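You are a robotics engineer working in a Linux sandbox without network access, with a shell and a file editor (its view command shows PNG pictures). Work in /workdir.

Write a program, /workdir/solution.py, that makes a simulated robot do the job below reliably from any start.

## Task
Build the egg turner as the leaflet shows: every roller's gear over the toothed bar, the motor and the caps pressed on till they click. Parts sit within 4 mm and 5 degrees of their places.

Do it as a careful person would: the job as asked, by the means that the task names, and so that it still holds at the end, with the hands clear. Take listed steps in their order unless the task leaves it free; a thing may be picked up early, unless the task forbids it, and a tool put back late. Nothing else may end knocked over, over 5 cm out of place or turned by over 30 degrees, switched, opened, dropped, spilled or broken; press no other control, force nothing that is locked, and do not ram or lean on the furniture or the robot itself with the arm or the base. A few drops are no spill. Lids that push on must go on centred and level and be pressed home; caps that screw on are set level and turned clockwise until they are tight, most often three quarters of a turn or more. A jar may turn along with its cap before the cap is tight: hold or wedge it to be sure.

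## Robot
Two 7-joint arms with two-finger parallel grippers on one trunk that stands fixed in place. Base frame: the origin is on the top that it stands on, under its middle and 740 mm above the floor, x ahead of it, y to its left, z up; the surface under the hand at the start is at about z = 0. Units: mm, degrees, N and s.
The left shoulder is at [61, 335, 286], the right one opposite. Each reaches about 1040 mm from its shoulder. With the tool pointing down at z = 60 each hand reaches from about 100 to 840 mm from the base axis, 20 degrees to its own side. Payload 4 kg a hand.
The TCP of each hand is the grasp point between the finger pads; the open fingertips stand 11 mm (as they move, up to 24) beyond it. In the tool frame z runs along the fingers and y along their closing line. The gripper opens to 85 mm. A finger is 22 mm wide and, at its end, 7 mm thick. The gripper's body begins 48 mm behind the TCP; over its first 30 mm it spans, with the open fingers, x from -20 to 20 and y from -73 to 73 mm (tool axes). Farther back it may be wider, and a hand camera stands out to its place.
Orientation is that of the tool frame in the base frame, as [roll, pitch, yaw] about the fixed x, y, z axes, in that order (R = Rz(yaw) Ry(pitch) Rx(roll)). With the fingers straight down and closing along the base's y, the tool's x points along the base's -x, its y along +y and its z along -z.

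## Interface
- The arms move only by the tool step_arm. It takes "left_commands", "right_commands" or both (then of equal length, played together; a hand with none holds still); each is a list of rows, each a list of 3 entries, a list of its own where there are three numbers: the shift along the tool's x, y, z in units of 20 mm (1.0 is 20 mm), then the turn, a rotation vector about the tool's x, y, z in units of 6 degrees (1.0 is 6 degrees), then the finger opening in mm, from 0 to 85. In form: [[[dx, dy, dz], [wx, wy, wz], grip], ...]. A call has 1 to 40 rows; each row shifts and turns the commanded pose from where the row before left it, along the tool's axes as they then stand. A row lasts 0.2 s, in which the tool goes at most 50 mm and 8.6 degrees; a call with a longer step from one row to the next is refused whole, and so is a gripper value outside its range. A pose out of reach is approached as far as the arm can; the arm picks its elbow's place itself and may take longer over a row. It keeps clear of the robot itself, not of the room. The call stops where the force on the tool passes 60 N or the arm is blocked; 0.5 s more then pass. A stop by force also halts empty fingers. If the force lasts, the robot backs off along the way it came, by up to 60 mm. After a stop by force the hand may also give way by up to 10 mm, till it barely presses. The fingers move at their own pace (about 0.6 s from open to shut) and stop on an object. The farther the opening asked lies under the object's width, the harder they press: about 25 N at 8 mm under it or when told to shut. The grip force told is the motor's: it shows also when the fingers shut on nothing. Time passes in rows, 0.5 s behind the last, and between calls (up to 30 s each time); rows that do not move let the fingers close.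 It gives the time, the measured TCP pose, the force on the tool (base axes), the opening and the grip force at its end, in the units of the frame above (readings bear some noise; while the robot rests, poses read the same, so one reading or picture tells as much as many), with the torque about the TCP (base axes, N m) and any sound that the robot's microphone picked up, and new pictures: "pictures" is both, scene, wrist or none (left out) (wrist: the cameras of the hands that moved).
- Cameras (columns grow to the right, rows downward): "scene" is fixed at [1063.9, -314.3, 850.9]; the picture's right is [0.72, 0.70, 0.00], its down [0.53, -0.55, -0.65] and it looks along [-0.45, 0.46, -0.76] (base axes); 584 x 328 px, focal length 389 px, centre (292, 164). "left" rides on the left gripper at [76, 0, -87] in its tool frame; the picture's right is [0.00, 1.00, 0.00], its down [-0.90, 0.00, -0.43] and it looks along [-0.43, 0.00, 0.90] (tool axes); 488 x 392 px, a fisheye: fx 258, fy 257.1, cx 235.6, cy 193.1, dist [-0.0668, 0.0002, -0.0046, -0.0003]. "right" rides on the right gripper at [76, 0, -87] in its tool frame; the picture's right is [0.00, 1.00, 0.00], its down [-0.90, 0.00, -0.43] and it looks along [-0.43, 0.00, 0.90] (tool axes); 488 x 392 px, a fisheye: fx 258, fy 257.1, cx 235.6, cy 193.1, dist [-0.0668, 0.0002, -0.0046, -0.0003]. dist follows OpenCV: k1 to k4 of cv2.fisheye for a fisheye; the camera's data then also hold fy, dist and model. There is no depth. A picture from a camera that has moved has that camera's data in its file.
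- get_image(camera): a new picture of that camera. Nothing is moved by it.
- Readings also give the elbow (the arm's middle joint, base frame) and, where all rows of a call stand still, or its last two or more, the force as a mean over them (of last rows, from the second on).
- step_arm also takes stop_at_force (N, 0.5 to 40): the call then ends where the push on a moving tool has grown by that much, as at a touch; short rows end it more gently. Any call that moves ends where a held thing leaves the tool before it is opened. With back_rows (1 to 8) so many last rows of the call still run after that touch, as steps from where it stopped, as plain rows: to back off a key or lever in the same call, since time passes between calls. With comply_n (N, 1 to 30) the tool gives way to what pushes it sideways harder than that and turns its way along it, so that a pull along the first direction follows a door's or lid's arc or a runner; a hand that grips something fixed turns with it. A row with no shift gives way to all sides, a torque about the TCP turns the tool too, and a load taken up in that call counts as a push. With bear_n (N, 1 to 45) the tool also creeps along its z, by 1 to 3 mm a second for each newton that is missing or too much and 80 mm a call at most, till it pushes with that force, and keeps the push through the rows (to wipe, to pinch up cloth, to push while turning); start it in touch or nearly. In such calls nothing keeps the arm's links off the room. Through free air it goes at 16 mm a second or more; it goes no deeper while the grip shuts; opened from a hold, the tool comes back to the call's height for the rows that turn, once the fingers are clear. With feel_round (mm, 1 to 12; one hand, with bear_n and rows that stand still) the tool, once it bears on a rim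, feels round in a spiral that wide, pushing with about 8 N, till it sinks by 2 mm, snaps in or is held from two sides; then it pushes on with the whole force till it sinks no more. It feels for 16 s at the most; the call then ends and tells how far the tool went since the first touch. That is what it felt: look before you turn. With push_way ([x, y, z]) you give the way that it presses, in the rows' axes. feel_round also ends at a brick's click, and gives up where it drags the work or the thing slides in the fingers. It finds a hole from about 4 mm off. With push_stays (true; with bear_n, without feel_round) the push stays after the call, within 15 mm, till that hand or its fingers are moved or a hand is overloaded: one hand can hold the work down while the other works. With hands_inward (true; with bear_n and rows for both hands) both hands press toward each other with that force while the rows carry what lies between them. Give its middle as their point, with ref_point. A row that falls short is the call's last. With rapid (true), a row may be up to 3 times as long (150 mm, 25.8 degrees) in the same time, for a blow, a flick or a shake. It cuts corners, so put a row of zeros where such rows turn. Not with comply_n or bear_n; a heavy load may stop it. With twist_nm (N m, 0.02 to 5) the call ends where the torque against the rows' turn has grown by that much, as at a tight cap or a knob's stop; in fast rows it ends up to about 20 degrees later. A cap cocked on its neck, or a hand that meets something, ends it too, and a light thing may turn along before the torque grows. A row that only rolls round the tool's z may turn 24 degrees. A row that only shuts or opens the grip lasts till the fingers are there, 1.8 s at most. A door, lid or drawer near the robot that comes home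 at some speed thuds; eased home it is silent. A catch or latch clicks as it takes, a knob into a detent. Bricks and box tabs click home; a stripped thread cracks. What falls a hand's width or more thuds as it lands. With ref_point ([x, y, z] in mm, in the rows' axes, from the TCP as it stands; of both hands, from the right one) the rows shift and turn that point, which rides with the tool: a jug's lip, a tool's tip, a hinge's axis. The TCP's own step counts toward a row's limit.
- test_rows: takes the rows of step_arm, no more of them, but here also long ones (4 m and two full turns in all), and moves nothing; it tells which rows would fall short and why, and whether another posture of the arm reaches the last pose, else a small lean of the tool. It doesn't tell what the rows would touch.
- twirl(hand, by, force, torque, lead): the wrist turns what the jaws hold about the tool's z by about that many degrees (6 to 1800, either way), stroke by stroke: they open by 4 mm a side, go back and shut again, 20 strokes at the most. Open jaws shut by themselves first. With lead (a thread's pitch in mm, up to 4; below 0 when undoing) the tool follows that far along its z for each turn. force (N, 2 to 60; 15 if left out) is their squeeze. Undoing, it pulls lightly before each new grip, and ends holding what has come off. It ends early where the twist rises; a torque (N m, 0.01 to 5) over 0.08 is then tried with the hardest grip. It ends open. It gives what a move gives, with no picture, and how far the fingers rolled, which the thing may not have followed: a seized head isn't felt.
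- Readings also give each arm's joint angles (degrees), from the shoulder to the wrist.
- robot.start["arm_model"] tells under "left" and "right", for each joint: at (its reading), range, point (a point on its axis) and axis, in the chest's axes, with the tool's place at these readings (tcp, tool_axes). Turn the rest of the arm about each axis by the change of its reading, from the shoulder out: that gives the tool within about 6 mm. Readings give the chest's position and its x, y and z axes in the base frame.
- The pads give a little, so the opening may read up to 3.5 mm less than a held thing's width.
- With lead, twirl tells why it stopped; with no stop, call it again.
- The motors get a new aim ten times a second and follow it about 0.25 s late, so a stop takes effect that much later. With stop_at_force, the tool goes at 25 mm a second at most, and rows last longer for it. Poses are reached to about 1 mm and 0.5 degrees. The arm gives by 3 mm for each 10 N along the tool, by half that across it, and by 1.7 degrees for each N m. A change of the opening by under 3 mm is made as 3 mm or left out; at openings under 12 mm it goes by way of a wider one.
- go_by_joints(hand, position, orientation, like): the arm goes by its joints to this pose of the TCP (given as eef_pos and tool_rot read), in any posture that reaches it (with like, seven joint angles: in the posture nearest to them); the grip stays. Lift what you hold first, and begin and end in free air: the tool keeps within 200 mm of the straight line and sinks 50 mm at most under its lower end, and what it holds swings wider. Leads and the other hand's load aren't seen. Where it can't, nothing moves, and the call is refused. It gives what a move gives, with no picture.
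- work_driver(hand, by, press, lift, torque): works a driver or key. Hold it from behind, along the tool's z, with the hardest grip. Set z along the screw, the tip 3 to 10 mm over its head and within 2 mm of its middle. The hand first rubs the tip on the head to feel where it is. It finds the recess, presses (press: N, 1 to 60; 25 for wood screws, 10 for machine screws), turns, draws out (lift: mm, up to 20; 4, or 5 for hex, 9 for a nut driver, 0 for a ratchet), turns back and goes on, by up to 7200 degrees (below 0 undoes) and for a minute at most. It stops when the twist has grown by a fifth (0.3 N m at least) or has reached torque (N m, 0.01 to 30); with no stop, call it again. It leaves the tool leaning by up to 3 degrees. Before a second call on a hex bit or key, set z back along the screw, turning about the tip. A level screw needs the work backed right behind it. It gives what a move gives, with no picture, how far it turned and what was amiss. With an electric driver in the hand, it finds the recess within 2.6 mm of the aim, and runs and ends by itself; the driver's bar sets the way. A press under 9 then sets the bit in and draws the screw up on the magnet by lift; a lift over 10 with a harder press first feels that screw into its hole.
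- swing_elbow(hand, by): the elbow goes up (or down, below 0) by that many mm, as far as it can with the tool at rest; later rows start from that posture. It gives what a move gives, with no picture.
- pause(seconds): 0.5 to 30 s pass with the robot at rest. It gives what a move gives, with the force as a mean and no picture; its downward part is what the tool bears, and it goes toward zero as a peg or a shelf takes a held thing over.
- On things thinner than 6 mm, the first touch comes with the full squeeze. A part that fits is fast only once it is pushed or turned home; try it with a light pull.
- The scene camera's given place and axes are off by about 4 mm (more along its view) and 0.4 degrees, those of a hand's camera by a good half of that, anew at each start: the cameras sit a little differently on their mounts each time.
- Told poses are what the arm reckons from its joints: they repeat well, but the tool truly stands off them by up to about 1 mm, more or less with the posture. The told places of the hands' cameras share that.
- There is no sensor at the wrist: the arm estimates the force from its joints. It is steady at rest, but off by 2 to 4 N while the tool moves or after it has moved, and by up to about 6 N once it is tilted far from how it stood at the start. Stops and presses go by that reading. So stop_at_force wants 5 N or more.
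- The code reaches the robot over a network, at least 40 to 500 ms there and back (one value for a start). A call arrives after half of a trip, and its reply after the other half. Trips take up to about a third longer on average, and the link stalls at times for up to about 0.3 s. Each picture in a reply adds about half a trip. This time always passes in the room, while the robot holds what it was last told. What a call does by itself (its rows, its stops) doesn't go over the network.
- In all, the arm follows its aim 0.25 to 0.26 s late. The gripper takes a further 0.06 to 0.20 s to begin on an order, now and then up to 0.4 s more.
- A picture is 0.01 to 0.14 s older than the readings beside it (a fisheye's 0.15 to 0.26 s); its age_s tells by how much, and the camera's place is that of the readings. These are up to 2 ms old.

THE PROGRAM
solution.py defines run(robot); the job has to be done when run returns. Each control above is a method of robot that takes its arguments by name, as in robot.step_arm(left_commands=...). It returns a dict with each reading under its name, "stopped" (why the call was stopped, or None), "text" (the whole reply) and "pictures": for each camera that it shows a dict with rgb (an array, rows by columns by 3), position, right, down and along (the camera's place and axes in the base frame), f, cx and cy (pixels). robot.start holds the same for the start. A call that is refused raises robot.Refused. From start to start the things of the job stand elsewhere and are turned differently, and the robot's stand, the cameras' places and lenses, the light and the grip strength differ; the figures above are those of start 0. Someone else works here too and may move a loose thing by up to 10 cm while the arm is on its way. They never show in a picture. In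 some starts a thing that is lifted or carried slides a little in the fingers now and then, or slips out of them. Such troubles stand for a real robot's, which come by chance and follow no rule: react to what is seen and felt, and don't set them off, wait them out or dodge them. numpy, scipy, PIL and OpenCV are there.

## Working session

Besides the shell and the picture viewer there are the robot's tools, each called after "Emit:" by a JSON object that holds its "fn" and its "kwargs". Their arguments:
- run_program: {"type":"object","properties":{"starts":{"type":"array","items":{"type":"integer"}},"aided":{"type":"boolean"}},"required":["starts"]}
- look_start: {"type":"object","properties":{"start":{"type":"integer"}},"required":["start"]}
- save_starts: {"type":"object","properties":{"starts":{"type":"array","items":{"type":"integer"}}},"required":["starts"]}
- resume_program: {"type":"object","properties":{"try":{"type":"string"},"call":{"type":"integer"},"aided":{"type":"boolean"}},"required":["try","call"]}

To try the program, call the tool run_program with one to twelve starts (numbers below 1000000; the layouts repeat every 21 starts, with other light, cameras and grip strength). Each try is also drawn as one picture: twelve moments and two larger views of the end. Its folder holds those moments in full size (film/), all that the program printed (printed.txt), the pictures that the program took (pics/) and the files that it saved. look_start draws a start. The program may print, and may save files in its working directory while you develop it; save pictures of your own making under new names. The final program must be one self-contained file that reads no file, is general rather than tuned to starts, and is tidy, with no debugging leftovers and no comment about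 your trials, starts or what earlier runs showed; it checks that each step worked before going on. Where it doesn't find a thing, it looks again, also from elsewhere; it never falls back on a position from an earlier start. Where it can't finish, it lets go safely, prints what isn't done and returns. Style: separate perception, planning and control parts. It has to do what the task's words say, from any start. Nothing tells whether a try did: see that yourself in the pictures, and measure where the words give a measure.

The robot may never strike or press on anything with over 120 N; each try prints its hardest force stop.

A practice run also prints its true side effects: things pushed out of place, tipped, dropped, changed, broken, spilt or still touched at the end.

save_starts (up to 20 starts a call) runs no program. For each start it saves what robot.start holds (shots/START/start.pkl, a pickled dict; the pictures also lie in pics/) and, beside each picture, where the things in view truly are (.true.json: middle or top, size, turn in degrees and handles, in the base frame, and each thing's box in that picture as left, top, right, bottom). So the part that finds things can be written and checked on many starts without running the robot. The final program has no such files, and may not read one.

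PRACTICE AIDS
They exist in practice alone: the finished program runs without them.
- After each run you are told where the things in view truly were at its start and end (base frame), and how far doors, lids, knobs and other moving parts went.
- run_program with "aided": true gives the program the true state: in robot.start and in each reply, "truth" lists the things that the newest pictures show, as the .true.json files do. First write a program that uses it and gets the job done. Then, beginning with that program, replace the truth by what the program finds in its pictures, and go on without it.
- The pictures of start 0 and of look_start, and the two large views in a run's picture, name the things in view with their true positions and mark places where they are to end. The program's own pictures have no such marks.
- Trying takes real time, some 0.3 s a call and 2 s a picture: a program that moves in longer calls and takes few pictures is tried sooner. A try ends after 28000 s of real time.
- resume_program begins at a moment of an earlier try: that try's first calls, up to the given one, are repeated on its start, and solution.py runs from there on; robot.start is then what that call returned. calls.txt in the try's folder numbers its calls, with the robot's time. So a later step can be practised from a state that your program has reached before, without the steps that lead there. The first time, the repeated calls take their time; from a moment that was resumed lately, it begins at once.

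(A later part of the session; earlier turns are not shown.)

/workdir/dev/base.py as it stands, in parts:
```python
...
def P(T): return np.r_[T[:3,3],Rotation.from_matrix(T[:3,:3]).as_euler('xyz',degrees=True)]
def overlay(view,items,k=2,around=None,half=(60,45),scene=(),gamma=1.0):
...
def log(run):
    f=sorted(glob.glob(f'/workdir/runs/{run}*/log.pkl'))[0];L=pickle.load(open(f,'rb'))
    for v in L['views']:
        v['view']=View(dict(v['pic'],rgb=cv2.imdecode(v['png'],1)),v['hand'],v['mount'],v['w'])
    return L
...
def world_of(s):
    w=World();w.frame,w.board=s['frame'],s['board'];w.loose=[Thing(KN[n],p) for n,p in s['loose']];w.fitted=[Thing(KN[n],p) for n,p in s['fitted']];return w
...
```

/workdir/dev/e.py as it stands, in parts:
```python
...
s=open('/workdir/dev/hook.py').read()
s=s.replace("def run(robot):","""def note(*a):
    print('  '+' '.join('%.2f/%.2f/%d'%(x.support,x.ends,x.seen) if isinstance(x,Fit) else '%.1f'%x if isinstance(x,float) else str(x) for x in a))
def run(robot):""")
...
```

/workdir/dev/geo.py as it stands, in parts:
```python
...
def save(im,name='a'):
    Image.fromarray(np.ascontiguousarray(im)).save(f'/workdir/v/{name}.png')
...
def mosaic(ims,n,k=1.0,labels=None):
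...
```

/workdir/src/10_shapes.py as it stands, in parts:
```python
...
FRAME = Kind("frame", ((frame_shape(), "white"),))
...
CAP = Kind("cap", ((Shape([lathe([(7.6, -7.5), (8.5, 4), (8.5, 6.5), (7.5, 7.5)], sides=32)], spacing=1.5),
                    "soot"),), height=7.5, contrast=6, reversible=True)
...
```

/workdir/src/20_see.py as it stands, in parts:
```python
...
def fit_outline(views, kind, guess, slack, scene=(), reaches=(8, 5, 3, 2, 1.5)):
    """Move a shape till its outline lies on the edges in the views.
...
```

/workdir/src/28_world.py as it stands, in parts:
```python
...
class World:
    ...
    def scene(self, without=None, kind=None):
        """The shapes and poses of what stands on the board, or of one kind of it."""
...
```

Emit:
{"fn": "run_program", "kwargs": {"starts": [6,7,9,11,12,15,17,20,29,35,37,39], "aided": true}}

```text
start 6: the program ran to its end; ended at 724 s after 311 calls; force stops 0; side effects: none; picture: runs/013_start6/film.png
truly, at the start (base frame, mm): toothed bar middle [581.0, 380.0, 41.0], turned 180.0 degrees; egg roller middle [710.0, -135.0, 26.0], turned 180.0 degrees; egg roller middle [658.0, -135.0, 26.0], turned 180.0 degrees; egg roller middle [606.0, -135.0, 26.0], turned 180.0 degrees; egg roller middle [554.0, -135.0, 26.0], turned 180.0 degrees; egg roller middle [502.0, -135.0, 26.0], turned 180.0 degrees; egg roller middle [450.0, -135.0, 26.0], turned 180.0 degrees; keeper strip middle [580.0, 430.0, 23.0], turned 180.0 degrees; lane divider middle [580.0, 532.0, 24.0], turned 180.0 degrees; keeper strip middle [580.0, 482.0, 23.0], turned 180.0 degrees; lane divider middle [580.0, 578.0, 24.0], turned 180.0 degrees; drive arm middle [690.0, 300.0, 22.0], turned 90.0 degrees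; push cap middle [682.0, 48.0, 17.0], turned 35.0 degrees; push cap middle [619.0, -22.0, 17.0], turned -114.0 degrees; push cap middle [719.0, 50.0, 17.0], turned 53.0 degrees; push cap middle [739.0, 86.0, 17.0], turned 126.0 degrees
truly, at the end (base frame, mm): toothed bar middle [463.0, 176.0, 35.0], turned 90.0 degrees; egg roller middle [531.0, 60.0, 33.0], turned 90.0 degrees; egg roller middle [531.0, 96.0, 33.0], turned 90.0 degrees; egg roller middle [531.0, 133.0, 33.0], turned 90.0 degrees; egg roller middle [532.0, 240.0, 33.0], turned 90.0 degrees; egg roller middle [532.0, 204.0, 33.0], turned 90.0 degrees; egg roller middle [533.0, 168.0, 33.0], turned 90.0 degrees; keeper strip middle [449.0, 149.0, 47.0], turned 90.0 degrees; lane divider middle [511.0, 150.0, 61.0], turned 90.0 degrees; keeper strip middle [612.0, 150.0, 47.0], turned 90.0 degrees; lane divider middle [561.0, 150.0, 61.0], turned 90.0 degrees; drive arm middle [498.0, 305.0, 48.0], turned 90.0 degrees; push cap middle [449.0, 267.0, 59.0], turned 67.0 degrees; push cap middle [613.0, 267.0, 59.0], turned -56.0 degrees; push cap middle [613.0, 33.0, 59.0], turned 80.0 degrees; push cap middle [449.0, 33.0, 59.0], turned 141.0 degrees
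 v118 t694] pick left lane divider cost 0.0 [580. 578.  24.]
  held 0.94/1.00/104  [ 0.2 -0.1 -0.   0.   0.  -0.1]
  down lane divider [-0.3  0.3  0.1] [-1.1 -0.1  1.4] False
  gap 0.6 1.00/1.00/104
  check lane divider 0.98/0.92/278 [ 0.4  0.3 -0.  -0.  -0.   0. ]
  review drive arm 0.72/0.98/245 [-0.2 -0.4  0.   0.  -0.   0.1]
  review lane divider 0.97/0.90/458 [-0.4 -0.4  0.3  0.  -0.   0.3]
  review lane divider 0.98/0.95/345 [ 0.1 -0.4 -0.  -0.  -0.   0.2]
The egg turner is built.
cpu 54

start 7: the program ran to its end; ended at 643 s after 269 calls; force stops 0; side effects: none; picture: runs/013_start7/film.png
truly, at the start (base frame, mm): toothed bar middle [580.0, 380.0, 41.0], turned -180.0 degrees; egg roller middle [711.0, -135.0, 26.0], turned -180.0 degrees; egg roller middle [659.0, -135.0, 26.0], turned -180.0 degrees; egg roller middle [607.0, -135.0, 26.0], turned -180.0 degrees; egg roller middle [555.0, -135.0, 26.0], turned -180.0 degrees; egg roller middle [503.0, -135.0, 26.0], turned -180.0 degrees; egg roller middle [451.0, -135.0, 26.0], turned -180.0 degrees; keeper strip middle [580.0, 430.0, 23.0], turned -180.0 degrees; lane divider middle [580.0, 532.0, 24.0], turned -180.0 degrees; keeper strip middle [580.0, 482.0, 23.0], turned -180.0 degrees; lane divider middle [580.0, 578.0, 24.0], turned -180.0 degrees; drive arm middle [690.0, 300.0, 22.0], turned 90.0 degrees; push cap middle [716.0, 171.0, 17.0], turned -7.0 degrees; push cap middle [733.0, 65.0, 17.0], turned -107.0 degrees; push cap middle [651.0, 9.0, 17.0], turned 14.0 degrees; push cap middle [600.0, -4.0, 17.0], turned -35.0 degrees
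truly, at the end (base frame, mm): toothed bar middle [463.0, 177.0, 35.0], turned 90.0 degrees; egg roller middle [532.0, 61.0, 33.0], turned 90.0 degrees; egg roller middle [531.0, 97.0, 33.0], turned 90.0 degrees; egg roller middle [532.0, 133.0, 33.0], turned 90.0 degrees; egg roller middle [532.0, 241.0, 33.0], turned 90.0 degrees; egg roller middle [531.0, 205.0, 33.0], turned 90.0 degrees; egg roller middle [532.0, 169.0, 33.0], turned 90.0 degrees; keeper strip middle [449.0, 151.0, 47.0], turned 90.0 degrees; lane divider middle [511.0, 150.0, 61.0], turned 90.0 degrees; keeper strip middle [613.0, 151.0, 47.0], turned 90.0 degrees; lane divider middle [561.0, 150.0, 61.0], turned 90.0 degrees; drive arm middle [498.0, 306.0, 48.0], turned 90.0 degrees; push cap middle [449.0, 268.0, 59.0], turned 11.0 degrees; push cap middle [613.0, 34.0, 59.0], turned -93.0 degrees; push cap middle [613.0, 268.0, 59.0], turned 44.0 degrees; push cap middle [449.0, 34.0, 59.0], turned 34.0 degrees
 0.98/1.00/113  [-0.2  0.  -0.1 -0.   0.1 -0.1]
  down lane divider [-0.5 -0.7  0.2] [-0.5  3.4  2.7] False
  gap 0.4 0.99/1.00/113
  check lane divider 0.99/0.91/275 [-0.4  0.4 -0.  -0.  -0.   0.1]
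  review drive arm 0.82/0.93/239 [-0.5  0.3 -0.   0.   0.   0.5]
  review lane divider 0.99/0.97/463 [-1.9 -1.7  0.3  0.  -0.   0.3]
  check lane divider 1.00/1.00/276 [-0.9 -0.1 -0.1  0.   0.  -0.2]
  review lane divider 1.00/1.00/367 [-1.6  0.4  0.2 -0.  -0.   0.1]
The egg turner is built.
cpu 56

start 9: the program ran to its end; ended at 726 s after 270 calls; force stops 0; side effects: none; picture: runs/013_start9/film.png
truly, at the start (base frame, mm): toothed bar middle [581.0, 380.0, 41.0], turned 180.0 degrees; egg roller middle [710.0, -135.0, 26.0], turned 180.0 degrees; egg roller middle [658.0, -135.0, 26.0], turned 180.0 degrees; egg roller middle [606.0, -135.0, 26.0], turned 180.0 degrees; egg roller middle [554.0, -135.0, 26.0], turned 180.0 degrees; egg roller middle [502.0, -135.0, 26.0], turned 180.0 degrees; egg roller middle [450.0, -135.0, 26.0], turned 180.0 degrees; keeper strip middle [580.0, 430.0, 23.0], turned 180.0 degrees; lane divider middle [580.0, 532.0, 24.0], turned 180.0 degrees; keeper strip middle [580.0, 482.0, 23.0], turned 180.0 degrees; lane divider middle [580.0, 578.0, 24.0], turned 180.0 degrees; drive arm middle [690.0, 300.0, 22.0], turned 90.0 degrees; push cap middle [717.0, 130.0, 17.0], turned 88.0 degrees; push cap middle [520.0, -24.0, 17.0], turned -176.0 degrees; push cap middle [713.0, 6.0, 17.0], turned -120.0 degrees; push cap middle [715.0, 68.0, 17.0], turned -7.0 degrees
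truly, at the end (base frame, mm): toothed bar middle [462.0, 178.0, 35.0], turned 89.0 degrees; egg roller middle [530.0, 62.0, 33.0], turned 89.0 degrees; egg roller middle [531.0, 98.0, 33.0], turned 89.0 degrees; egg roller middle [531.0, 134.0, 33.0], turned 89.0 degrees; egg roller middle [532.0, 242.0, 33.0], turned 89.0 degrees; egg roller middle [532.0, 206.0, 33.0], turned 89.0 degrees; egg roller middle [532.0, 170.0, 33.0], turned 89.0 degrees; keeper strip middle [448.0, 153.0, 47.0], turned 89.0 degrees; lane divider middle [510.0, 153.0, 61.0], turned 89.0 degrees; keeper strip middle [612.0, 151.0, 47.0], turned 89.0 degrees; lane divider middle [560.0, 153.0, 61.0], turned 89.0 degrees; drive arm middle [499.0, 308.0, 48.0], turned 90.0 degrees; push cap middle [450.0, 271.0, 59.0], turned 114.0 degrees; push cap middle [614.0, 268.0, 59.0], turned -115.0 degrees; push cap middle [446.0, 37.0, 59.0], turned -91.0 degrees; push cap middle [610.0, 34.0, 59.0], turned 9.0 degrees
255 v107 t691] pick left lane divider cost 0.0 [581. 578.  23.]
  held 0.94/1.00/106  [ 0.2  0.  -0.  -0.   0.  -0.2]
  down lane divider [0.2 0.4 1.5] [-0.2  0.6  2.6] False
  gap 2.9 0.99/1.00/106
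  check lane divider 0.99/1.00/278 [ 0.9 -0.4 -0.  -0.  -0.  -0.1]
  review drive arm 0.66/0.87/240 [-0.3  0.1  0.   0.   0.   0.3]
  review lane divider 0.99/1.00/460 [-0.8 -0.1  0.7  0.  -0.  -0. ]
  review lane divider 1.00/1.00/356 [-0.1 -0.4  0.5 -0.  -0.  -0. ]
The egg turner is built.
cpu 51

start 11: the program ran to its end; ended at 659 s after 268 calls; force stops 0; side effects: none; picture: runs/013_start11/film.png
truly, at the start (base frame, mm): toothed bar middle [581.0, 380.0, 41.0], turned 180.0 degrees; egg roller middle [710.0, -135.0, 26.0], turned 180.0 degrees; egg roller middle [658.0, -135.0, 26.0], turned 180.0 degrees; egg roller middle [606.0, -135.0, 26.0], turned 180.0 degrees; egg roller middle [554.0, -135.0, 26.0], turned 180.0 degrees; egg roller middle [502.0, -135.0, 26.0], turned 180.0 degrees; egg roller middle [450.0, -135.0, 26.0], turned 180.0 degrees; keeper strip middle [580.0, 430.0, 23.0], turned 180.0 degrees; lane divider middle [580.0, 532.0, 24.0], turned 180.0 degrees; keeper strip middle [580.0, 482.0, 23.0], turned 180.0 degrees; lane divider middle [580.0, 578.0, 24.0], turned 180.0 degrees; drive arm middle [690.0, 300.0, 22.0], turned 90.0 degrees; push cap middle [658.0, -21.0, 17.0], turned -127.0 degrees; push cap middle [717.0, 158.0, 17.0], turned -126.0 degrees; push cap middle [712.0, 74.0, 17.0], turned 166.0 degrees; push cap middle [713.0, 334.0, 17.0], turned -65.0 degrees
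truly, at the end (base frame, mm): toothed bar middle [463.0, 177.0, 35.0], turned 90.0 degrees; egg roller middle [532.0, 60.0, 33.0], turned 90.0 degrees; egg roller middle [532.0, 97.0, 33.0], turned 90.0 degrees; egg roller middle [532.0, 133.0, 33.0], turned 90.0 degrees; egg roller middle [531.0, 241.0, 33.0], turned 90.0 degrees; egg roller middle [532.0, 205.0, 33.0], turned 90.0 degrees; egg roller middle [532.0, 169.0, 33.0], turned 90.0 degrees; keeper strip middle [449.0, 151.0, 47.0], turned 90.0 degrees; lane divider middle [511.0, 151.0, 61.0], turned 90.0 degrees; keeper strip middle [613.0, 151.0, 47.0], turned 90.0 degrees; lane divider middle [561.0, 151.0, 61.0], turned 90.0 degrees; drive arm middle [497.0, 305.0, 48.0], turned 90.0 degrees; push cap middle [613.0, 34.0, 59.0], turned -79.0 degrees; push cap middle [449.0, 268.0, 59.0], turned -113.0 degrees; push cap middle [449.0, 34.0, 59.0], turned 180.0 degrees; push cap middle [613.0, 268.0, 59.0], turned -123.0 degrees
3 v107 t627] pick left lane divider cost 0.0 [580. 578.  23.]
  held 0.96/1.00/76  [-0.3 -0.2 -0.   0.   0.  -0.1]
  down lane divider [-0.2  0.3 -0. ] [ 1.  -0.8 -0.1] False
  gap -0.1 0.97/0.50/75
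  check lane divider 1.00/1.00/278 [ 0.5 -0.1 -0.  -0.  -0.   0.1]
  review drive arm 0.73/0.94/238 [-0.1  0.8 -0.   0.   0.   0.3]
  review lane divider 0.98/0.82/455 [-1.  -0.7  0.4  0.  -0.   0.2]
  review lane divider 0.99/0.92/370 [-0.5 -0.6  0.2 -0.  -0.   0.2]
The egg turner is built.
cpu 50

start 12: the program ran to its end; ended at 725 s after 281 calls; force stops 0; side effects: none; picture: runs/013_start12/film.png
truly, at the start (base frame, mm): toothed bar middle [581.0, 380.0, 41.0], turned 180.0 degrees; egg roller middle [710.0, -135.0, 26.0], turned 180.0 degrees; egg roller middle [658.0, -135.0, 26.0], turned 180.0 degrees; egg roller middle [606.0, -135.0, 26.0], turned 180.0 degrees; egg roller middle [554.0, -135.0, 26.0], turned 180.0 degrees; egg roller middle [502.0, -135.0, 26.0], turned 180.0 degrees; egg roller middle [450.0, -135.0, 26.0], turned 180.0 degrees; keeper strip middle [580.0, 430.0, 23.0], turned 180.0 degrees; lane divider middle [580.0, 532.0, 24.0], turned 180.0 degrees; keeper strip middle [580.0, 482.0, 23.0], turned 180.0 degrees; lane divider middle [580.0, 578.0, 24.0], turned 180.0 degrees; drive arm middle [690.0, 300.0, 22.0], turned 90.0 degrees; push cap middle [646.0, -20.0, 17.0], turned 83.0 degrees; push cap middle [714.0, 165.0, 17.0], turned 179.0 degrees; push cap middle [706.0, 230.0, 17.0], turned 175.0 degrees; push cap middle [730.0, 20.0, 17.0], turned 11.0 degrees
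truly, at the end (base frame, mm): toothed bar middle [464.0, 176.0, 35.0], turned 90.0 degrees; egg roller middle [532.0, 60.0, 33.0], turned 90.0 degrees; egg roller middle [533.0, 96.0, 33.0], turned 90.0 degrees; egg roller middle [532.0, 132.0, 33.0], turned 90.0 degrees; egg roller middle [532.0, 240.0, 33.0], turned 90.0 degrees; egg roller middle [533.0, 204.0, 33.0], turned 90.0 degrees; egg roller middle [533.0, 168.0, 33.0], turned 90.0 degrees; keeper strip middle [450.0, 149.0, 47.0], turned 90.0 degrees; lane divider middle [512.0, 151.0, 64.0], turned 90.0 degrees; keeper strip middle [614.0, 149.0, 47.0], turned 90.0 degrees; lane divider middle [562.0, 151.0, 61.0], turned 90.0 degrees; drive arm middle [497.0, 305.0, 48.0], turned 91.0 degrees; push cap middle [614.0, 33.0, 59.0], turned 125.0 degrees; push cap middle [449.0, 267.0, 59.0], turned -164.0 degrees; push cap middle [613.0, 267.0, 59.0], turned -170.0 degrees; push cap middle [450.0, 33.0, 59.0], turned 39.0 degrees
 0.99/1.00/102  [-0.6 -0.  -0.1  0.   0.1 -0.2]
  down lane divider [ 0.2 -0.   0.5] [-1.4 -0.6  0.9] False
  gap 0.8 0.99/1.00/102
  check lane divider 0.99/1.00/282 [ 0.8 -0.  -0.  -0.  -0.   0.3]
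  review drive arm 0.70/0.98/243 [ 0.6 -0.3 -0.1  0.   0.   0.2]
  review lane divider 0.63/0.65/469 [ 2.1 -1.2  1.2 -0.  -0.   0.6]
  check lane divider 0.94/0.74/280 [ 1.7  1.1  0.1  0.  -0.   0.2]
  review lane divider 0.99/1.00/359 [ 0.  -0.3  0.2 -0.   0.   0.2]
The egg turner is built.
cpu 74

start 15: the program ran to its end; ended at 652 s after 274 calls; force stops 0; side effects: none; picture: runs/013_start15/film.png
truly, at the start (base frame, mm): toothed bar middle [581.0, 380.0, 41.0], turned 180.0 degrees; egg roller middle [710.0, -135.0, 26.0], turned 180.0 degrees; egg roller middle [658.0, -135.0, 26.0], turned 180.0 degrees; egg roller middle [606.0, -135.0, 26.0], turned 180.0 degrees; egg roller middle [554.0, -135.0, 26.0], turned 180.0 degrees; egg roller middle [502.0, -135.0, 26.0], turned 180.0 degrees; egg roller middle [450.0, -135.0, 26.0], turned 180.0 degrees; keeper strip middle [580.0, 430.0, 23.0], turned 180.0 degrees; lane divider middle [580.0, 532.0, 24.0], turned 180.0 degrees; keeper strip middle [580.0, 482.0, 23.0], turned 180.0 degrees; lane divider middle [580.0, 578.0, 24.0], turned 180.0 degrees; drive arm middle [690.0, 300.0, 22.0], turned 90.0 degrees; push cap middle [685.0, 5.0, 17.0], turned 90.0 degrees; push cap middle [739.0, -15.0, 17.0], turned -144.0 degrees; push cap middle [735.0, 93.0, 17.0], turned -159.0 degrees; push cap middle [589.0, -9.0, 17.0], turned 68.0 degrees
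truly, at the end (base frame, mm): toothed bar middle [463.0, 178.0, 35.0], turned 90.0 degrees; egg roller middle [531.0, 61.0, 33.0], turned 90.0 degrees; egg roller middle [531.0, 97.0, 33.0], turned 90.0 degrees; egg roller middle [532.0, 133.0, 33.0], turned 90.0 degrees; egg roller middle [532.0, 241.0, 33.0], turned 90.0 degrees; egg roller middle [533.0, 205.0, 33.0], turned 90.0 degrees; egg roller middle [532.0, 169.0, 33.0], turned 90.0 degrees; keeper strip middle [449.0, 150.0, 47.0], turned 90.0 degrees; lane divider middle [511.0, 151.0, 61.0], turned 90.0 degrees; keeper strip middle [613.0, 150.0, 47.0], turned 90.0 degrees; lane divider middle [561.0, 151.0, 61.0], turned 90.0 degrees; drive arm middle [497.0, 306.0, 48.0], turned 89.0 degrees; push cap middle [613.0, 267.0, 59.0], turned 120.0 degrees; push cap middle [613.0, 33.0, 59.0], turned -114.0 degrees; push cap middle [449.0, 34.0, 59.0], turned -146.0 degrees; push cap middle [449.0, 268.0, 59.0], turned 145.0 degrees
[c259 v107 t620] pick left lane divider cost 0.0 [581. 578.  24.]
  held 0.95/1.00/65  [-0.3  0.2 -0.  -0.   0.  -0.1]
  down lane divider [0.8 0.1 0.6] [-1.  -0.7  2.6] False
  gap 0.7 0.96/1.00/67
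  check lane divider 0.99/0.96/279 [ 0.2 -0.2  0.  -0.  -0.  -0.1]
  review drive arm 0.75/0.96/245 [ 0.1 -0.4 -0.   0.   0.   0.1]
  review lane divider 0.97/0.76/467 [-0.5  0.3  0.2 -0.  -0.   0.1]
  review lane divider 0.99/1.00/341 [-0.   0.1  0.1 -0.  -0.  -0.1]
The egg turner is built.
cpu 52

start 17: the program ran to its end; ended at 709 s after 296 calls; force stops 0; side effects: none; picture: runs/013_start17/film.png
truly, at the start (base frame, mm): toothed bar middle [580.0, 380.0, 41.0], turned -180.0 degrees; egg roller middle [711.0, -135.0, 26.0], turned -180.0 degrees; egg roller middle [659.0, -135.0, 26.0], turned -180.0 degrees; egg roller middle [607.0, -135.0, 26.0], turned -180.0 degrees; egg roller middle [555.0, -135.0, 26.0], turned -180.0 degrees; egg roller middle [503.0, -135.0, 26.0], turned -180.0 degrees; egg roller middle [451.0, -135.0, 26.0], turned -180.0 degrees; keeper strip middle [580.0, 430.0, 23.0], turned -180.0 degrees; lane divider middle [580.0, 532.0, 24.0], turned -180.0 degrees; keeper strip middle [580.0, 482.0, 23.0], turned -180.0 degrees; lane divider middle [580.0, 578.0, 24.0], turned -180.0 degrees; drive arm middle [690.0, 300.0, 22.0], turned 90.0 degrees; push cap middle [612.0, -5.0, 17.0], turned -102.0 degrees; push cap middle [726.0, 158.0, 17.0], turned 26.0 degrees; push cap middle [727.0, 106.0, 17.0], turned -174.0 degrees; push cap middle [732.0, -15.0, 17.0], turned -78.0 degrees
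truly, at the end (base frame, mm): toothed bar middle [463.0, 177.0, 35.0], turned 90.0 degrees; egg roller middle [531.0, 60.0, 33.0], turned 90.0 degrees; egg roller middle [532.0, 96.0, 33.0], turned 90.0 degrees; egg roller middle [532.0, 133.0, 33.0], turned 90.0 degrees; egg roller middle [532.0, 241.0, 33.0], turned 90.0 degrees; egg roller middle [532.0, 205.0, 33.0], turned 90.0 degrees; egg roller middle [532.0, 168.0, 33.0], turned 90.0 degrees; keeper strip middle [449.0, 149.0, 47.0], turned 90.0 degrees; lane divider middle [511.0, 150.0, 61.0], turned 90.0 degrees; keeper strip middle [613.0, 150.0, 47.0], turned 90.0 degrees; lane divider middle [561.0, 150.0, 61.0], turned 90.0 degrees; drive arm middle [497.0, 306.0, 48.0], turned 89.0 degrees; push cap middle [613.0, 267.0, 59.0], turned -41.0 degrees; push cap middle [449.0, 267.0, 59.0], turned 22.0 degrees; push cap middle [449.0, 33.0, 59.0], turned -159.0 degrees; push cap middle [613.0, 33.0, 59.0], turned -48.0 degrees
281 v114 t678] pick left lane divider cost 0.0 [580. 579.  24.]
  held 0.91/1.00/116  [-0.1  0.  -0.1 -0.   0.1  0. ]
  down lane divider [0.6 0.1 0.2] [-0.5 -0.4  0.8] False
  gap 0.8 0.99/1.00/113
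  check lane divider 0.97/0.93/280 [ 0.1 -0.4 -0.  -0.  -0.   0.1]
  review drive arm 0.70/0.89/246 [-0.2 -0.9  0.   0.  -0.  -0.2]
  review lane divider 0.97/0.93/458 [-1.3  0.2  0.3  0.  -0.   0.3]
  review lane divider 0.96/0.88/371 [-0.3 -0.4  0.1 -0.   0.   0.2]
The egg turner is built.
cpu 52

start 20: the program ran to its end; ended at 653 s after 270 calls; force stops 0; side effects: none; picture: runs/013_start20/film.png
truly, at the start (base frame, mm): toothed bar middle [581.0, 380.0, 41.0], turned 180.0 degrees; egg roller middle [710.0, -135.0, 26.0], turned 180.0 degrees; egg roller middle [658.0, -135.0, 26.0], turned 180.0 degrees; egg roller middle [606.0, -135.0, 26.0], turned 180.0 degrees; egg roller middle [554.0, -135.0, 26.0], turned 180.0 degrees; egg roller middle [502.0, -135.0, 26.0], turned 180.0 degrees; egg roller middle [450.0, -135.0, 26.0], turned 180.0 degrees; keeper strip middle [580.0, 430.0, 23.0], turned 180.0 degrees; lane divider middle [580.0, 532.0, 24.0], turned 180.0 degrees; keeper strip middle [580.0, 482.0, 23.0], turned 180.0 degrees; lane divider middle [580.0, 578.0, 24.0], turned 180.0 degrees; drive arm middle [690.0, 300.0, 22.0], turned 90.0 degrees; push cap middle [734.0, 105.0, 17.0], turned -3.0 degrees; push cap middle [725.0, -24.0, 17.0], turned -23.0 degrees; push cap middle [683.0, 43.0, 17.0], turned 104.0 degrees; push cap middle [715.0, 169.0, 17.0], turned -55.0 degrees
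truly, at the end (base frame, mm): toothed bar middle [459.0, 177.0, 35.0], turned 91.0 degrees; egg roller middle [530.0, 62.0, 33.0], turned 91.0 degrees; egg roller middle [530.0, 98.0, 33.0], turned 91.0 degrees; egg roller middle [528.0, 134.0, 33.0], turned 91.0 degrees; egg roller middle [527.0, 242.0, 33.0], turned 91.0 degrees; egg roller middle [528.0, 206.0, 33.0], turned 91.0 degrees; egg roller middle [528.0, 169.0, 33.0], turned 91.0 degrees; keeper strip middle [446.0, 150.0, 47.0], turned 91.0 degrees; lane divider middle [507.0, 151.0, 61.0], turned 91.0 degrees; keeper strip middle [609.0, 153.0, 47.0], turned 91.0 degrees; lane divider middle [558.0, 153.0, 61.0], turned 91.0 degrees; drive arm middle [491.0, 306.0, 48.0], turned 91.0 degrees; push cap middle [448.0, 33.0, 59.0], turned 14.0 degrees; push cap middle [612.0, 36.0, 59.0], turned 22.0 degrees; push cap middle [607.0, 270.0, 59.0], turned 135.0 degrees; push cap middle [443.0, 267.0, 59.0], turned -36.0 degrees
55 v106 t623] pick left lane divider cost 0.0 [580. 578.  24.]
  held 0.99/1.00/71  [-0.2 -0.2 -0.   0.   0.  -0. ]
  down lane divider [ 0.5 -0.3  0.5] [ 0.4 -0.4  4.8] False
  gap 0.7 0.97/1.00/71
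  check lane divider 0.98/0.92/279 [ 0.7 -0.7  0.  -0.  -0.  -0.1]
  review drive arm 0.72/0.98/243 [-0.7 -0.4 -0.  -0.  -0.  -0.2]
  review lane divider 0.97/0.82/461 [-2.   0.7  0.5  0.  -0.   0. ]
  review lane divider 0.98/0.96/374 [-0.  -0.1  0.2 -0.   0.  -0.3]
The egg turner is built.
cpu 50

start 29: the program ran to its end; ended at 813 s after 290 calls; force stops 0; side effects: none; picture: runs/013_start29/film.png
truly, at the start (base frame, mm): toothed bar middle [581.0, 380.0, 41.0], turned 180.0 degrees; egg roller middle [710.0, -135.0, 26.0], turned 180.0 degrees; egg roller middle [658.0, -135.0, 26.0], turned 180.0 degrees; egg roller middle [606.0, -135.0, 26.0], turned 180.0 degrees; egg roller middle [554.0, -135.0, 26.0], turned 180.0 degrees; egg roller middle [502.0, -135.0, 26.0], turned 180.0 degrees; egg roller middle [450.0, -135.0, 26.0], turned 180.0 degrees; keeper strip middle [580.0, 430.0, 23.0], turned 180.0 degrees; lane divider middle [580.0, 532.0, 24.0], turned 180.0 degrees; keeper strip middle [580.0, 482.0, 23.0], turned 180.0 degrees; lane divider middle [580.0, 578.0, 24.0], turned 180.0 degrees; drive arm middle [690.0, 300.0, 22.0], turned 90.0 degrees; push cap middle [717.0, 123.0, 17.0], turned 42.0 degrees; push cap middle [722.0, 349.0, 17.0], turned -42.0 degrees; push cap middle [748.0, 257.0, 8.0], turned -79.0 degrees; push cap middle [698.0, 174.0, 17.0], turned -9.0 degrees
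truly, at the end (base frame, mm): toothed bar middle [463.0, 176.0, 35.0], turned 90.0 degrees; egg roller middle [531.0, 60.0, 33.0], turned 90.0 degrees; egg roller middle [532.0, 96.0, 33.0], turned 90.0 degrees; egg roller middle [532.0, 132.0, 33.0], turned 90.0 degrees; egg roller middle [531.0, 240.0, 33.0], turned 90.0 degrees; egg roller middle [532.0, 204.0, 33.0], turned 90.0 degrees; egg roller middle [532.0, 168.0, 33.0], turned 90.0 degrees; keeper strip middle [449.0, 150.0, 47.0], turned 90.0 degrees; lane divider middle [512.0, 150.0, 61.0], turned 90.0 degrees; keeper strip middle [613.0, 150.0, 47.0], turned 90.0 degrees; lane divider middle [562.0, 149.0, 61.0], turned 90.0 degrees; drive arm middle [497.0, 305.0, 48.0], turned 90.0 degrees; push cap middle [449.0, 33.0, 59.0], turned 58.0 degrees; push cap middle [613.0, 267.0, 59.0], turned -43.0 degrees; push cap middle [613.0, 33.0, 59.0], turned 39.0 degrees; push cap middle [449.0, 267.0, 59.0], turned 9.0 degrees
 v112 t775] pick left lane divider cost 0.0 [580. 578.  24.]
  held 0.96/1.00/106  [-0.2 -0.1 -0.1  0.   0.1 -0. ]
  down lane divider [ 0.3 -0.3 -0.2] [ 0.2 -1.   0.8] False
  gap 0.5 0.98/1.00/106
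  check lane divider 0.99/0.91/276 [-0.2 -0.4 -0.  -0.  -0.   0. ]
  review drive arm 0.69/0.87/241 [ 0.7  0.2 -0.   0.  -0.   0.1]
  review lane divider 0.99/0.96/457 [-1.1 -0.7  0.1 -0.  -0.   0.1]
  review lane divider 0.99/0.94/342 [-0.6 -0.8  0.1 -0.   0.   0. ]
The egg turner is built.
cpu 54

start 35: the program ran to its end; ended at 675 s after 256 calls; force stops 0; side effects: none; picture: runs/013_start35/film.png
truly, at the start (base frame, mm): toothed bar middle [581.0, 380.0, 41.0], turned 180.0 degrees; egg roller middle [710.0, -135.0, 26.0], turned 180.0 degrees; egg roller middle [658.0, -135.0, 26.0], turned 180.0 degrees; egg roller middle [606.0, -135.0, 26.0], turned 180.0 degrees; egg roller middle [554.0, -135.0, 26.0], turned 180.0 degrees; egg roller middle [502.0, -135.0, 26.0], turned 180.0 degrees; egg roller middle [450.0, -135.0, 26.0], turned 180.0 degrees; keeper strip middle [580.0, 430.0, 23.0], turned 180.0 degrees; lane divider middle [580.0, 532.0, 24.0], turned 180.0 degrees; keeper strip middle [580.0, 482.0, 23.0], turned 180.0 degrees; lane divider middle [580.0, 578.0, 24.0], turned 180.0 degrees; drive arm middle [690.0, 300.0, 22.0], turned 90.0 degrees; push cap middle [588.0, -4.0, 17.0], turned -178.0 degrees; push cap middle [630.0, -7.0, 17.0], turned -39.0 degrees; push cap middle [761.0, 223.0, 8.0], turned 87.0 degrees; push cap middle [751.0, 375.0, 8.0], turned -50.0 degrees
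truly, at the end (base frame, mm): toothed bar middle [463.0, 176.0, 35.0], turned 90.0 degrees; egg roller middle [532.0, 60.0, 33.0], turned 90.0 degrees; egg roller middle [531.0, 96.0, 33.0], turned 90.0 degrees; egg roller middle [532.0, 132.0, 33.0], turned 90.0 degrees; egg roller middle [532.0, 240.0, 33.0], turned 90.0 degrees; egg roller middle [533.0, 204.0, 33.0], turned 90.0 degrees; egg roller middle [532.0, 168.0, 33.0], turned 90.0 degrees; keeper strip middle [449.0, 150.0, 47.0], turned 90.0 degrees; lane divider middle [580.0, 532.0, 24.0], turned 180.0 degrees; keeper strip middle [613.0, 150.0, 47.0], turned 90.0 degrees; lane divider middle [580.0, 578.0, 24.0], turned 180.0 degrees; drive arm middle [690.0, 300.0, 22.0], turned 90.0 degrees; push cap middle [581.0, 401.0, 17.0], turned -176.0 degrees; push cap middle [449.0, 267.0, 59.0], turned -10.0 degrees; push cap middle [761.0, 223.0, 8.0], turned 87.0 degrees; push cap middle [751.0, 375.0, 8.0], turned -50.0 degrees
eld 0.88/0.82/26  [-0.1 -0.1  0.1 -0.   0.  -0. ]
Trouble: the frame isn't where it was.
[c241 v106 t641] recover 
  held 1.00/1.00/26  [-0.  -0.1  0.1 -0.   0.  -0. ]
Trouble: the frame isn't where it was.
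[c245 v108 t650] recover 
  held 0.96/1.00/26  [-0.  -0.1  0.1 -0.   0.   0. ]
Trouble: the frame isn't where it was.
[c249 v110 t660] recover 
Not done, as a step has failed too often. Still to be fitted: 3 x cap, 1 x motor, 1 x drive arm, 2 x lane divider
[c251 v110 t663] set_down 
cpu 62

start 37: the program ran to its end; ended at 718 s after 296 calls; force stops 0; side effects: none; picture: runs/013_start37/film.png
truly, at the start (base frame, mm): toothed bar middle [631.0, 330.0, 41.0], turned 180.0 degrees; egg roller middle [760.0, -185.0, 26.0], turned 180.0 degrees; egg roller middle [708.0, -185.0, 26.0], turned 180.0 degrees; egg roller middle [656.0, -185.0, 26.0], turned 180.0 degrees; egg roller middle [604.0, -185.0, 26.0], turned 180.0 degrees; egg roller middle [552.0, -185.0, 26.0], turned 180.0 degrees; egg roller middle [500.0, -185.0, 26.0], turned 180.0 degrees; keeper strip middle [630.0, 380.0, 23.0], turned 180.0 degrees; lane divider middle [630.0, 482.0, 24.0], turned 180.0 degrees; keeper strip middle [630.0, 432.0, 23.0], turned 180.0 degrees; lane divider middle [630.0, 528.0, 24.0], turned 180.0 degrees; drive arm middle [740.0, 250.0, 22.0], turned 90.0 degrees; push cap middle [774.0, 18.0, 17.0], turned 80.0 degrees; push cap middle [738.0, 120.0, 17.0], turned 45.0 degrees; push cap middle [786.0, 211.0, 17.0], turned 162.0 degrees; push cap middle [786.0, 367.0, 17.0], turned 124.0 degrees
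truly, at the end (base frame, mm): toothed bar middle [514.0, 128.0, 35.0], turned 90.0 degrees; egg roller middle [583.0, 11.0, 33.0], turned 90.0 degrees; egg roller middle [582.0, 47.0, 33.0], turned 90.0 degrees; egg roller middle [582.0, 83.0, 33.0], turned 90.0 degrees; egg roller middle [582.0, 119.0, 33.0], turned 90.0 degrees; egg roller middle [582.0, 155.0, 33.0], turned 90.0 degrees; egg roller middle [583.0, 191.0, 33.0], turned 90.0 degrees; keeper strip middle [500.0, 101.0, 47.0], turned 90.0 degrees; lane divider middle [561.0, 101.0, 61.0], turned 90.0 degrees; keeper strip middle [664.0, 101.0, 47.0], turned 90.0 degrees; lane divider middle [612.0, 100.0, 61.0], turned 90.0 degrees; drive arm middle [549.0, 257.0, 48.0], turned 90.0 degrees; push cap middle [500.0, -16.0, 59.0], turned 112.0 degrees; push cap middle [664.0, -16.0, 59.0], turned 57.0 degrees; push cap middle [664.0, 218.0, 59.0], turned 162.0 degrees; push cap middle [500.0, 218.0, 59.0], turned 123.0 degrees
 v114 t688] pick left lane divider cost 0.0 [629. 528.  25.]
  held 0.95/1.00/104  [-0.1 -0.1 -0.1  0.   0.1  0. ]
  down lane divider [ 1.  -0.6  1.1] [-3.9  0.7  2.4] False
  gap 1.0 0.94/1.00/104
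  check lane divider 0.97/0.96/276 [-0.5 -0.6 -0.  -0.  -0.  -0. ]
  review drive arm 0.75/0.96/247 [ 0.  -1.1  0.1  0.  -0.  -0.5]
  review lane divider 0.94/0.78/466 [-0.6  1.  -0.2  0.  -0.  -0.1]
  review lane divider 0.98/1.00/343 [-1.   0.1 -0.4  0.  -0.  -0.2]
The egg turner is built.
cpu 60

start 39: the program ran to its end; ended at 769 s after 290 calls; force stops 0; side effects: none; picture: runs/013_start39/film.png
truly, at the start (base frame, mm): toothed bar middle [581.0, 380.0, 41.0], turned 180.0 degrees; egg roller middle [710.0, -135.0, 26.0], turned 180.0 degrees; egg roller middle [658.0, -135.0, 26.0], turned 180.0 degrees; egg roller middle [606.0, -135.0, 26.0], turned 180.0 degrees; egg roller middle [554.0, -135.0, 26.0], turned 180.0 degrees; egg roller middle [502.0, -135.0, 26.0], turned 180.0 degrees; egg roller middle [450.0, -135.0, 26.0], turned 180.0 degrees; keeper strip middle [580.0, 430.0, 23.0], turned 180.0 degrees; lane divider middle [580.0, 532.0, 24.0], turned 180.0 degrees; keeper strip middle [580.0, 482.0, 23.0], turned 180.0 degrees; lane divider middle [580.0, 578.0, 24.0], turned 180.0 degrees; drive arm middle [690.0, 300.0, 22.0], turned 90.0 degrees; push cap middle [718.0, 263.0, 17.0], turned 110.0 degrees; push cap middle [656.0, 3.0, 17.0], turned -19.0 degrees; push cap middle [595.0, -10.0, 17.0], turned 136.0 degrees; push cap middle [758.0, 374.0, 8.0], turned 73.0 degrees
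truly, at the end (base frame, mm): toothed bar middle [463.0, 175.0, 35.0], turned 90.0 degrees; egg roller middle [531.0, 60.0, 33.0], turned 90.0 degrees; egg roller middle [532.0, 96.0, 33.0], turned 90.0 degrees; egg roller middle [532.0, 132.0, 33.0], turned 90.0 degrees; egg roller middle [532.0, 240.0, 33.0], turned 90.0 degrees; egg roller middle [532.0, 204.0, 33.0], turned 90.0 degrees; egg roller middle [531.0, 168.0, 33.0], turned 90.0 degrees; keeper strip middle [449.0, 150.0, 47.0], turned 90.0 degrees; lane divider middle [511.0, 150.0, 61.0], turned 90.0 degrees; keeper strip middle [613.0, 150.0, 47.0], turned 90.0 degrees; lane divider middle [561.0, 150.0, 61.0], turned 90.0 degrees; drive arm middle [498.0, 304.0, 48.0], turned 90.0 degrees; push cap middle [613.0, 267.0, 59.0], turned 156.0 degrees; push cap middle [449.0, 267.0, 59.0], turned 12.0 degrees; push cap middle [449.0, 33.0, 59.0], turned -164.0 degrees; push cap middle [613.0, 33.0, 59.0], turned 86.0 degrees
 v112 t734] pick left lane divider cost 0.0 [581. 578.  25.]
  held 0.95/1.00/108  [-0.8  0.  -0.1 -0.   0.1 -0. ]
  down lane divider [-0.4  0.2  1.4] [ 1.6 -0.4  6.5] False
  gap 1.6 1.00/1.00/108
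  check lane divider 0.99/1.00/278 [ 0.3  0.4 -0.  -0.  -0.  -0.1]
  review drive arm 0.70/1.00/192 [-1.3  1.2 -0.1  0.   0.   0.5]
  review lane divider 0.99/0.94/358 [-0.1  0.   0.1  0.  -0.   0.2]
  review lane divider 0.84/0.73/462 [-0.8  0.5  0.  -0.  -0.  -0.1]
The egg turner is built.
cpu 54
```

```bash
cd /workdir; for s in 6 7 9 11 12 15 17 20 29 35 37 39; do echo "== $s: $(grep -E "Trouble|SLID|touch|pushed|survey|Error|  bar " runs/013_start$s/printed.txt | cut -c1-100 | uniq -c | sed 's/^ *1 //; s/Trouble: //' | head -8 | tr '\n' '|')"; done; grep -A7 "pick left lane divider cost 0.0 .5... 53" runs/013_start12/printed.txt | cut -c1-120; grep -m1 -B8 -A4 "frame isn't" runs/013_start35/printed.txt | cut -c1-120
```

```text
== 6:   held 0.85/0.95/99 SLID [ 1.4 -0.1 -7.1 -0.   7.1 -0.2]|      3 the roller didn't go down into its place.|the keeper strip didn't go down into its place.|  bar 0.85/0.91/120 -0.0|
== 7:   bar 0.69/0.85/124 -0.2|
== 9:   held 0.87/1.00/99 SLID [ 0.2 -0.3 -0.2  0.  -1.4  0. ]|  bar 0.90/0.95/120 -1.0|
== 11:   held 0.88/1.00/100 SLID [ 1.1 -0.3 -2.2  0.  -0.2  0. ]|  bar 0.83/0.96/126 0.5|
== 12: a cap isn't where it was.|[c197 v85 t516] survey |  bar 0.82/0.94/127 -0.5|  held 0.97/1.00/107 SLID [ 0.2  0.  -6.  -0.   0.9 -0.2]|
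== 15: the keeper strip didn't go down into its place.|  bar 0.74/0.74/115 1.0|
== 17:       3 the keeper strip didn't go down into its place.|  held 1.00/1.00/27 SLID [-0.2  0.   2.3 -0.  -0.8 -0. ]|  bar 0.70/0.74/126 0.7|
== 20:   bar 0.82/0.91/114 0.0|
== 29:   bar 0.93/0.98/120 0.5|
== 35:      12 the frame isn't where it was.|
== 37:   held 0.88/0.58/94 SLID [ 0.7 -0.1 -3.5 -0.  -2.1  0. ]|  held 0.80/0.63/99 SLID [ 1.7 -0.1 -4.   0.  -1.4 -0. ]|      3 the roller didn't go down into its place.|  held 0.80/0.94/98 SLID [ 0.2 -0.1 -3.   0.  -2.6 -0. ]|  bar 0.70/0.76/118 0.3|
== 39:   bar 0.90/0.94/126 -0.6|
[c250 v107 t658] pick left lane divider cost 0.0 [582. 531.  24.]
  held 0.97/1.00/107 SLID [ 0.2  0.  -6.  -0.   0.9 -0.2]
  held 0.98/1.00/107  [ 0.  0. -0. -0.  0. -0.]
  down lane divider [-0.2 -0.8 -3.5] [-0.5 -0.5  2.1] True
  gap -1.6 0.98/1.00/106
  check lane divider 0.96/0.78/280 [ 1.6  1.2  0.   0.  -0.   0.4]
[c265 v114 t691] pick left lane divider cost 0.0 [582. 578.  24.]
  held 0.99/1.00/102  [-0.6 -0.  -0.1  0.   0.1 -0.2]
  review keeper strip 0.99/0.91/335 [-0.6 -0.2  0.2  0.  -0.   0.2]
  review keeper strip 0.91/1.00/475 [ 1.2 -0.9  0.1 -0.  -0.   0.3]
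[c151 v72 t422] pick left cap cost 0.0 [630.  -7.  16.]
  held 0.88/0.80/25  [ 0.1 -0.1  0.  -0.  -0.  -0. ]
  down cap [0.3 0.3 7.4] [-1.6 -1.5 -0.3] True
  pressed 1 -0.7 [ 0.8 -1.1 -1. ]
[c165 v76 t458] pick left cap cost 0.0 [588.  -4.  16.]
  held 0.96/1.00/26  [-0.1  0.5  0.1 -0.   0.  -0. ]
Trouble: the frame isn't where it was.
[c172 v79 t475] recover 
  held 0.96/0.75/26  [-0.1  0.5  0.1 -0.   0.  -0. ]
Trouble: the frame isn't where it was.
[c176 v81 t484] recover 
```

```bash
cd /workdir/dev; cat > t.py <<'E'
from base import *
L=log('013_start35');V=L['views'];ims=[]
idx=[i for i,v in enumerate(V) if v['who'][0]=='watch_frame'][:2];idx=[idx[0]-1,idx[0],idx[1]-1]
for i in idx:
    v=V[i];s=v['state'];w=world_of(s);held=[(CAP.shape,v['hand']@s['hold'])]
    f=fit_outline([v['view']], FRAME, w.frame, (3, 3, 0.3, 0.01, 0.01, 1.5), w.scene(FRAME) + held,(4, 2, 1.5))
    print(i,P(w.frame),f.seen,f.support,P(f.pose))
    ims.append(overlay(v['view'],[(FRAME.shape,w.frame)],k=1.5 if 0 else 1,scene=w.scene(FRAME)+held))
L=log('013_start12');V=L['views'];n=len(V)
idx=[i for i,v in enumerate(V) if v['state']['held']=='lane divider'][:2];idx+=[idx[-1]+1]
for i in idx: print(i,V[i]['who'][:2],[(t['centre'],t['foot_top_z'],t['tilt']) for t in V[i]['truth'] if 'divider' in t['name']]);ims.append(overlay(V[i]['view'],[],k=1))
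save(cv2.resize(mosaic(ims,3),None,fx=1.3,fy=1.3))
E
python t.py
```

```text
77 [529.83 149.44  10.26  -0.     0.02  89.69] 420 0.44047619047619047 [530.14 149.82  10.11  -0.     0.02  89.84]
78 [529.83 149.44  10.26  -0.     0.02  89.69] 240 0.9125 [531.22 150.17  10.13  -0.     0.02  89.59]
79 [531.16 150.18   9.6   -0.     0.02  89.59] 406 0.312807881773399 [529.33 149.98   9.64  -0.     0.02  89.73]
108 ['line_up', 'lower'] [([512.0, 151.0, 92.0], [77.0, 107.0], 0), ([580.0, 578.0, 24.0], [9.0, 38.0], 0)]
109 ['line_up', 'lower'] [([512.0, 152.0, 98.0], [81.0, 115.0], 1), ([580.0, 578.0, 24.0], [9.0, 38.0], 0)]
110 ['insert', 'advance'] [([512.0, 151.0, 64.0], [46.0, 82.0], 2), ([580.0, 578.0, 24.0], [9.0, 38.0], 0)]
```

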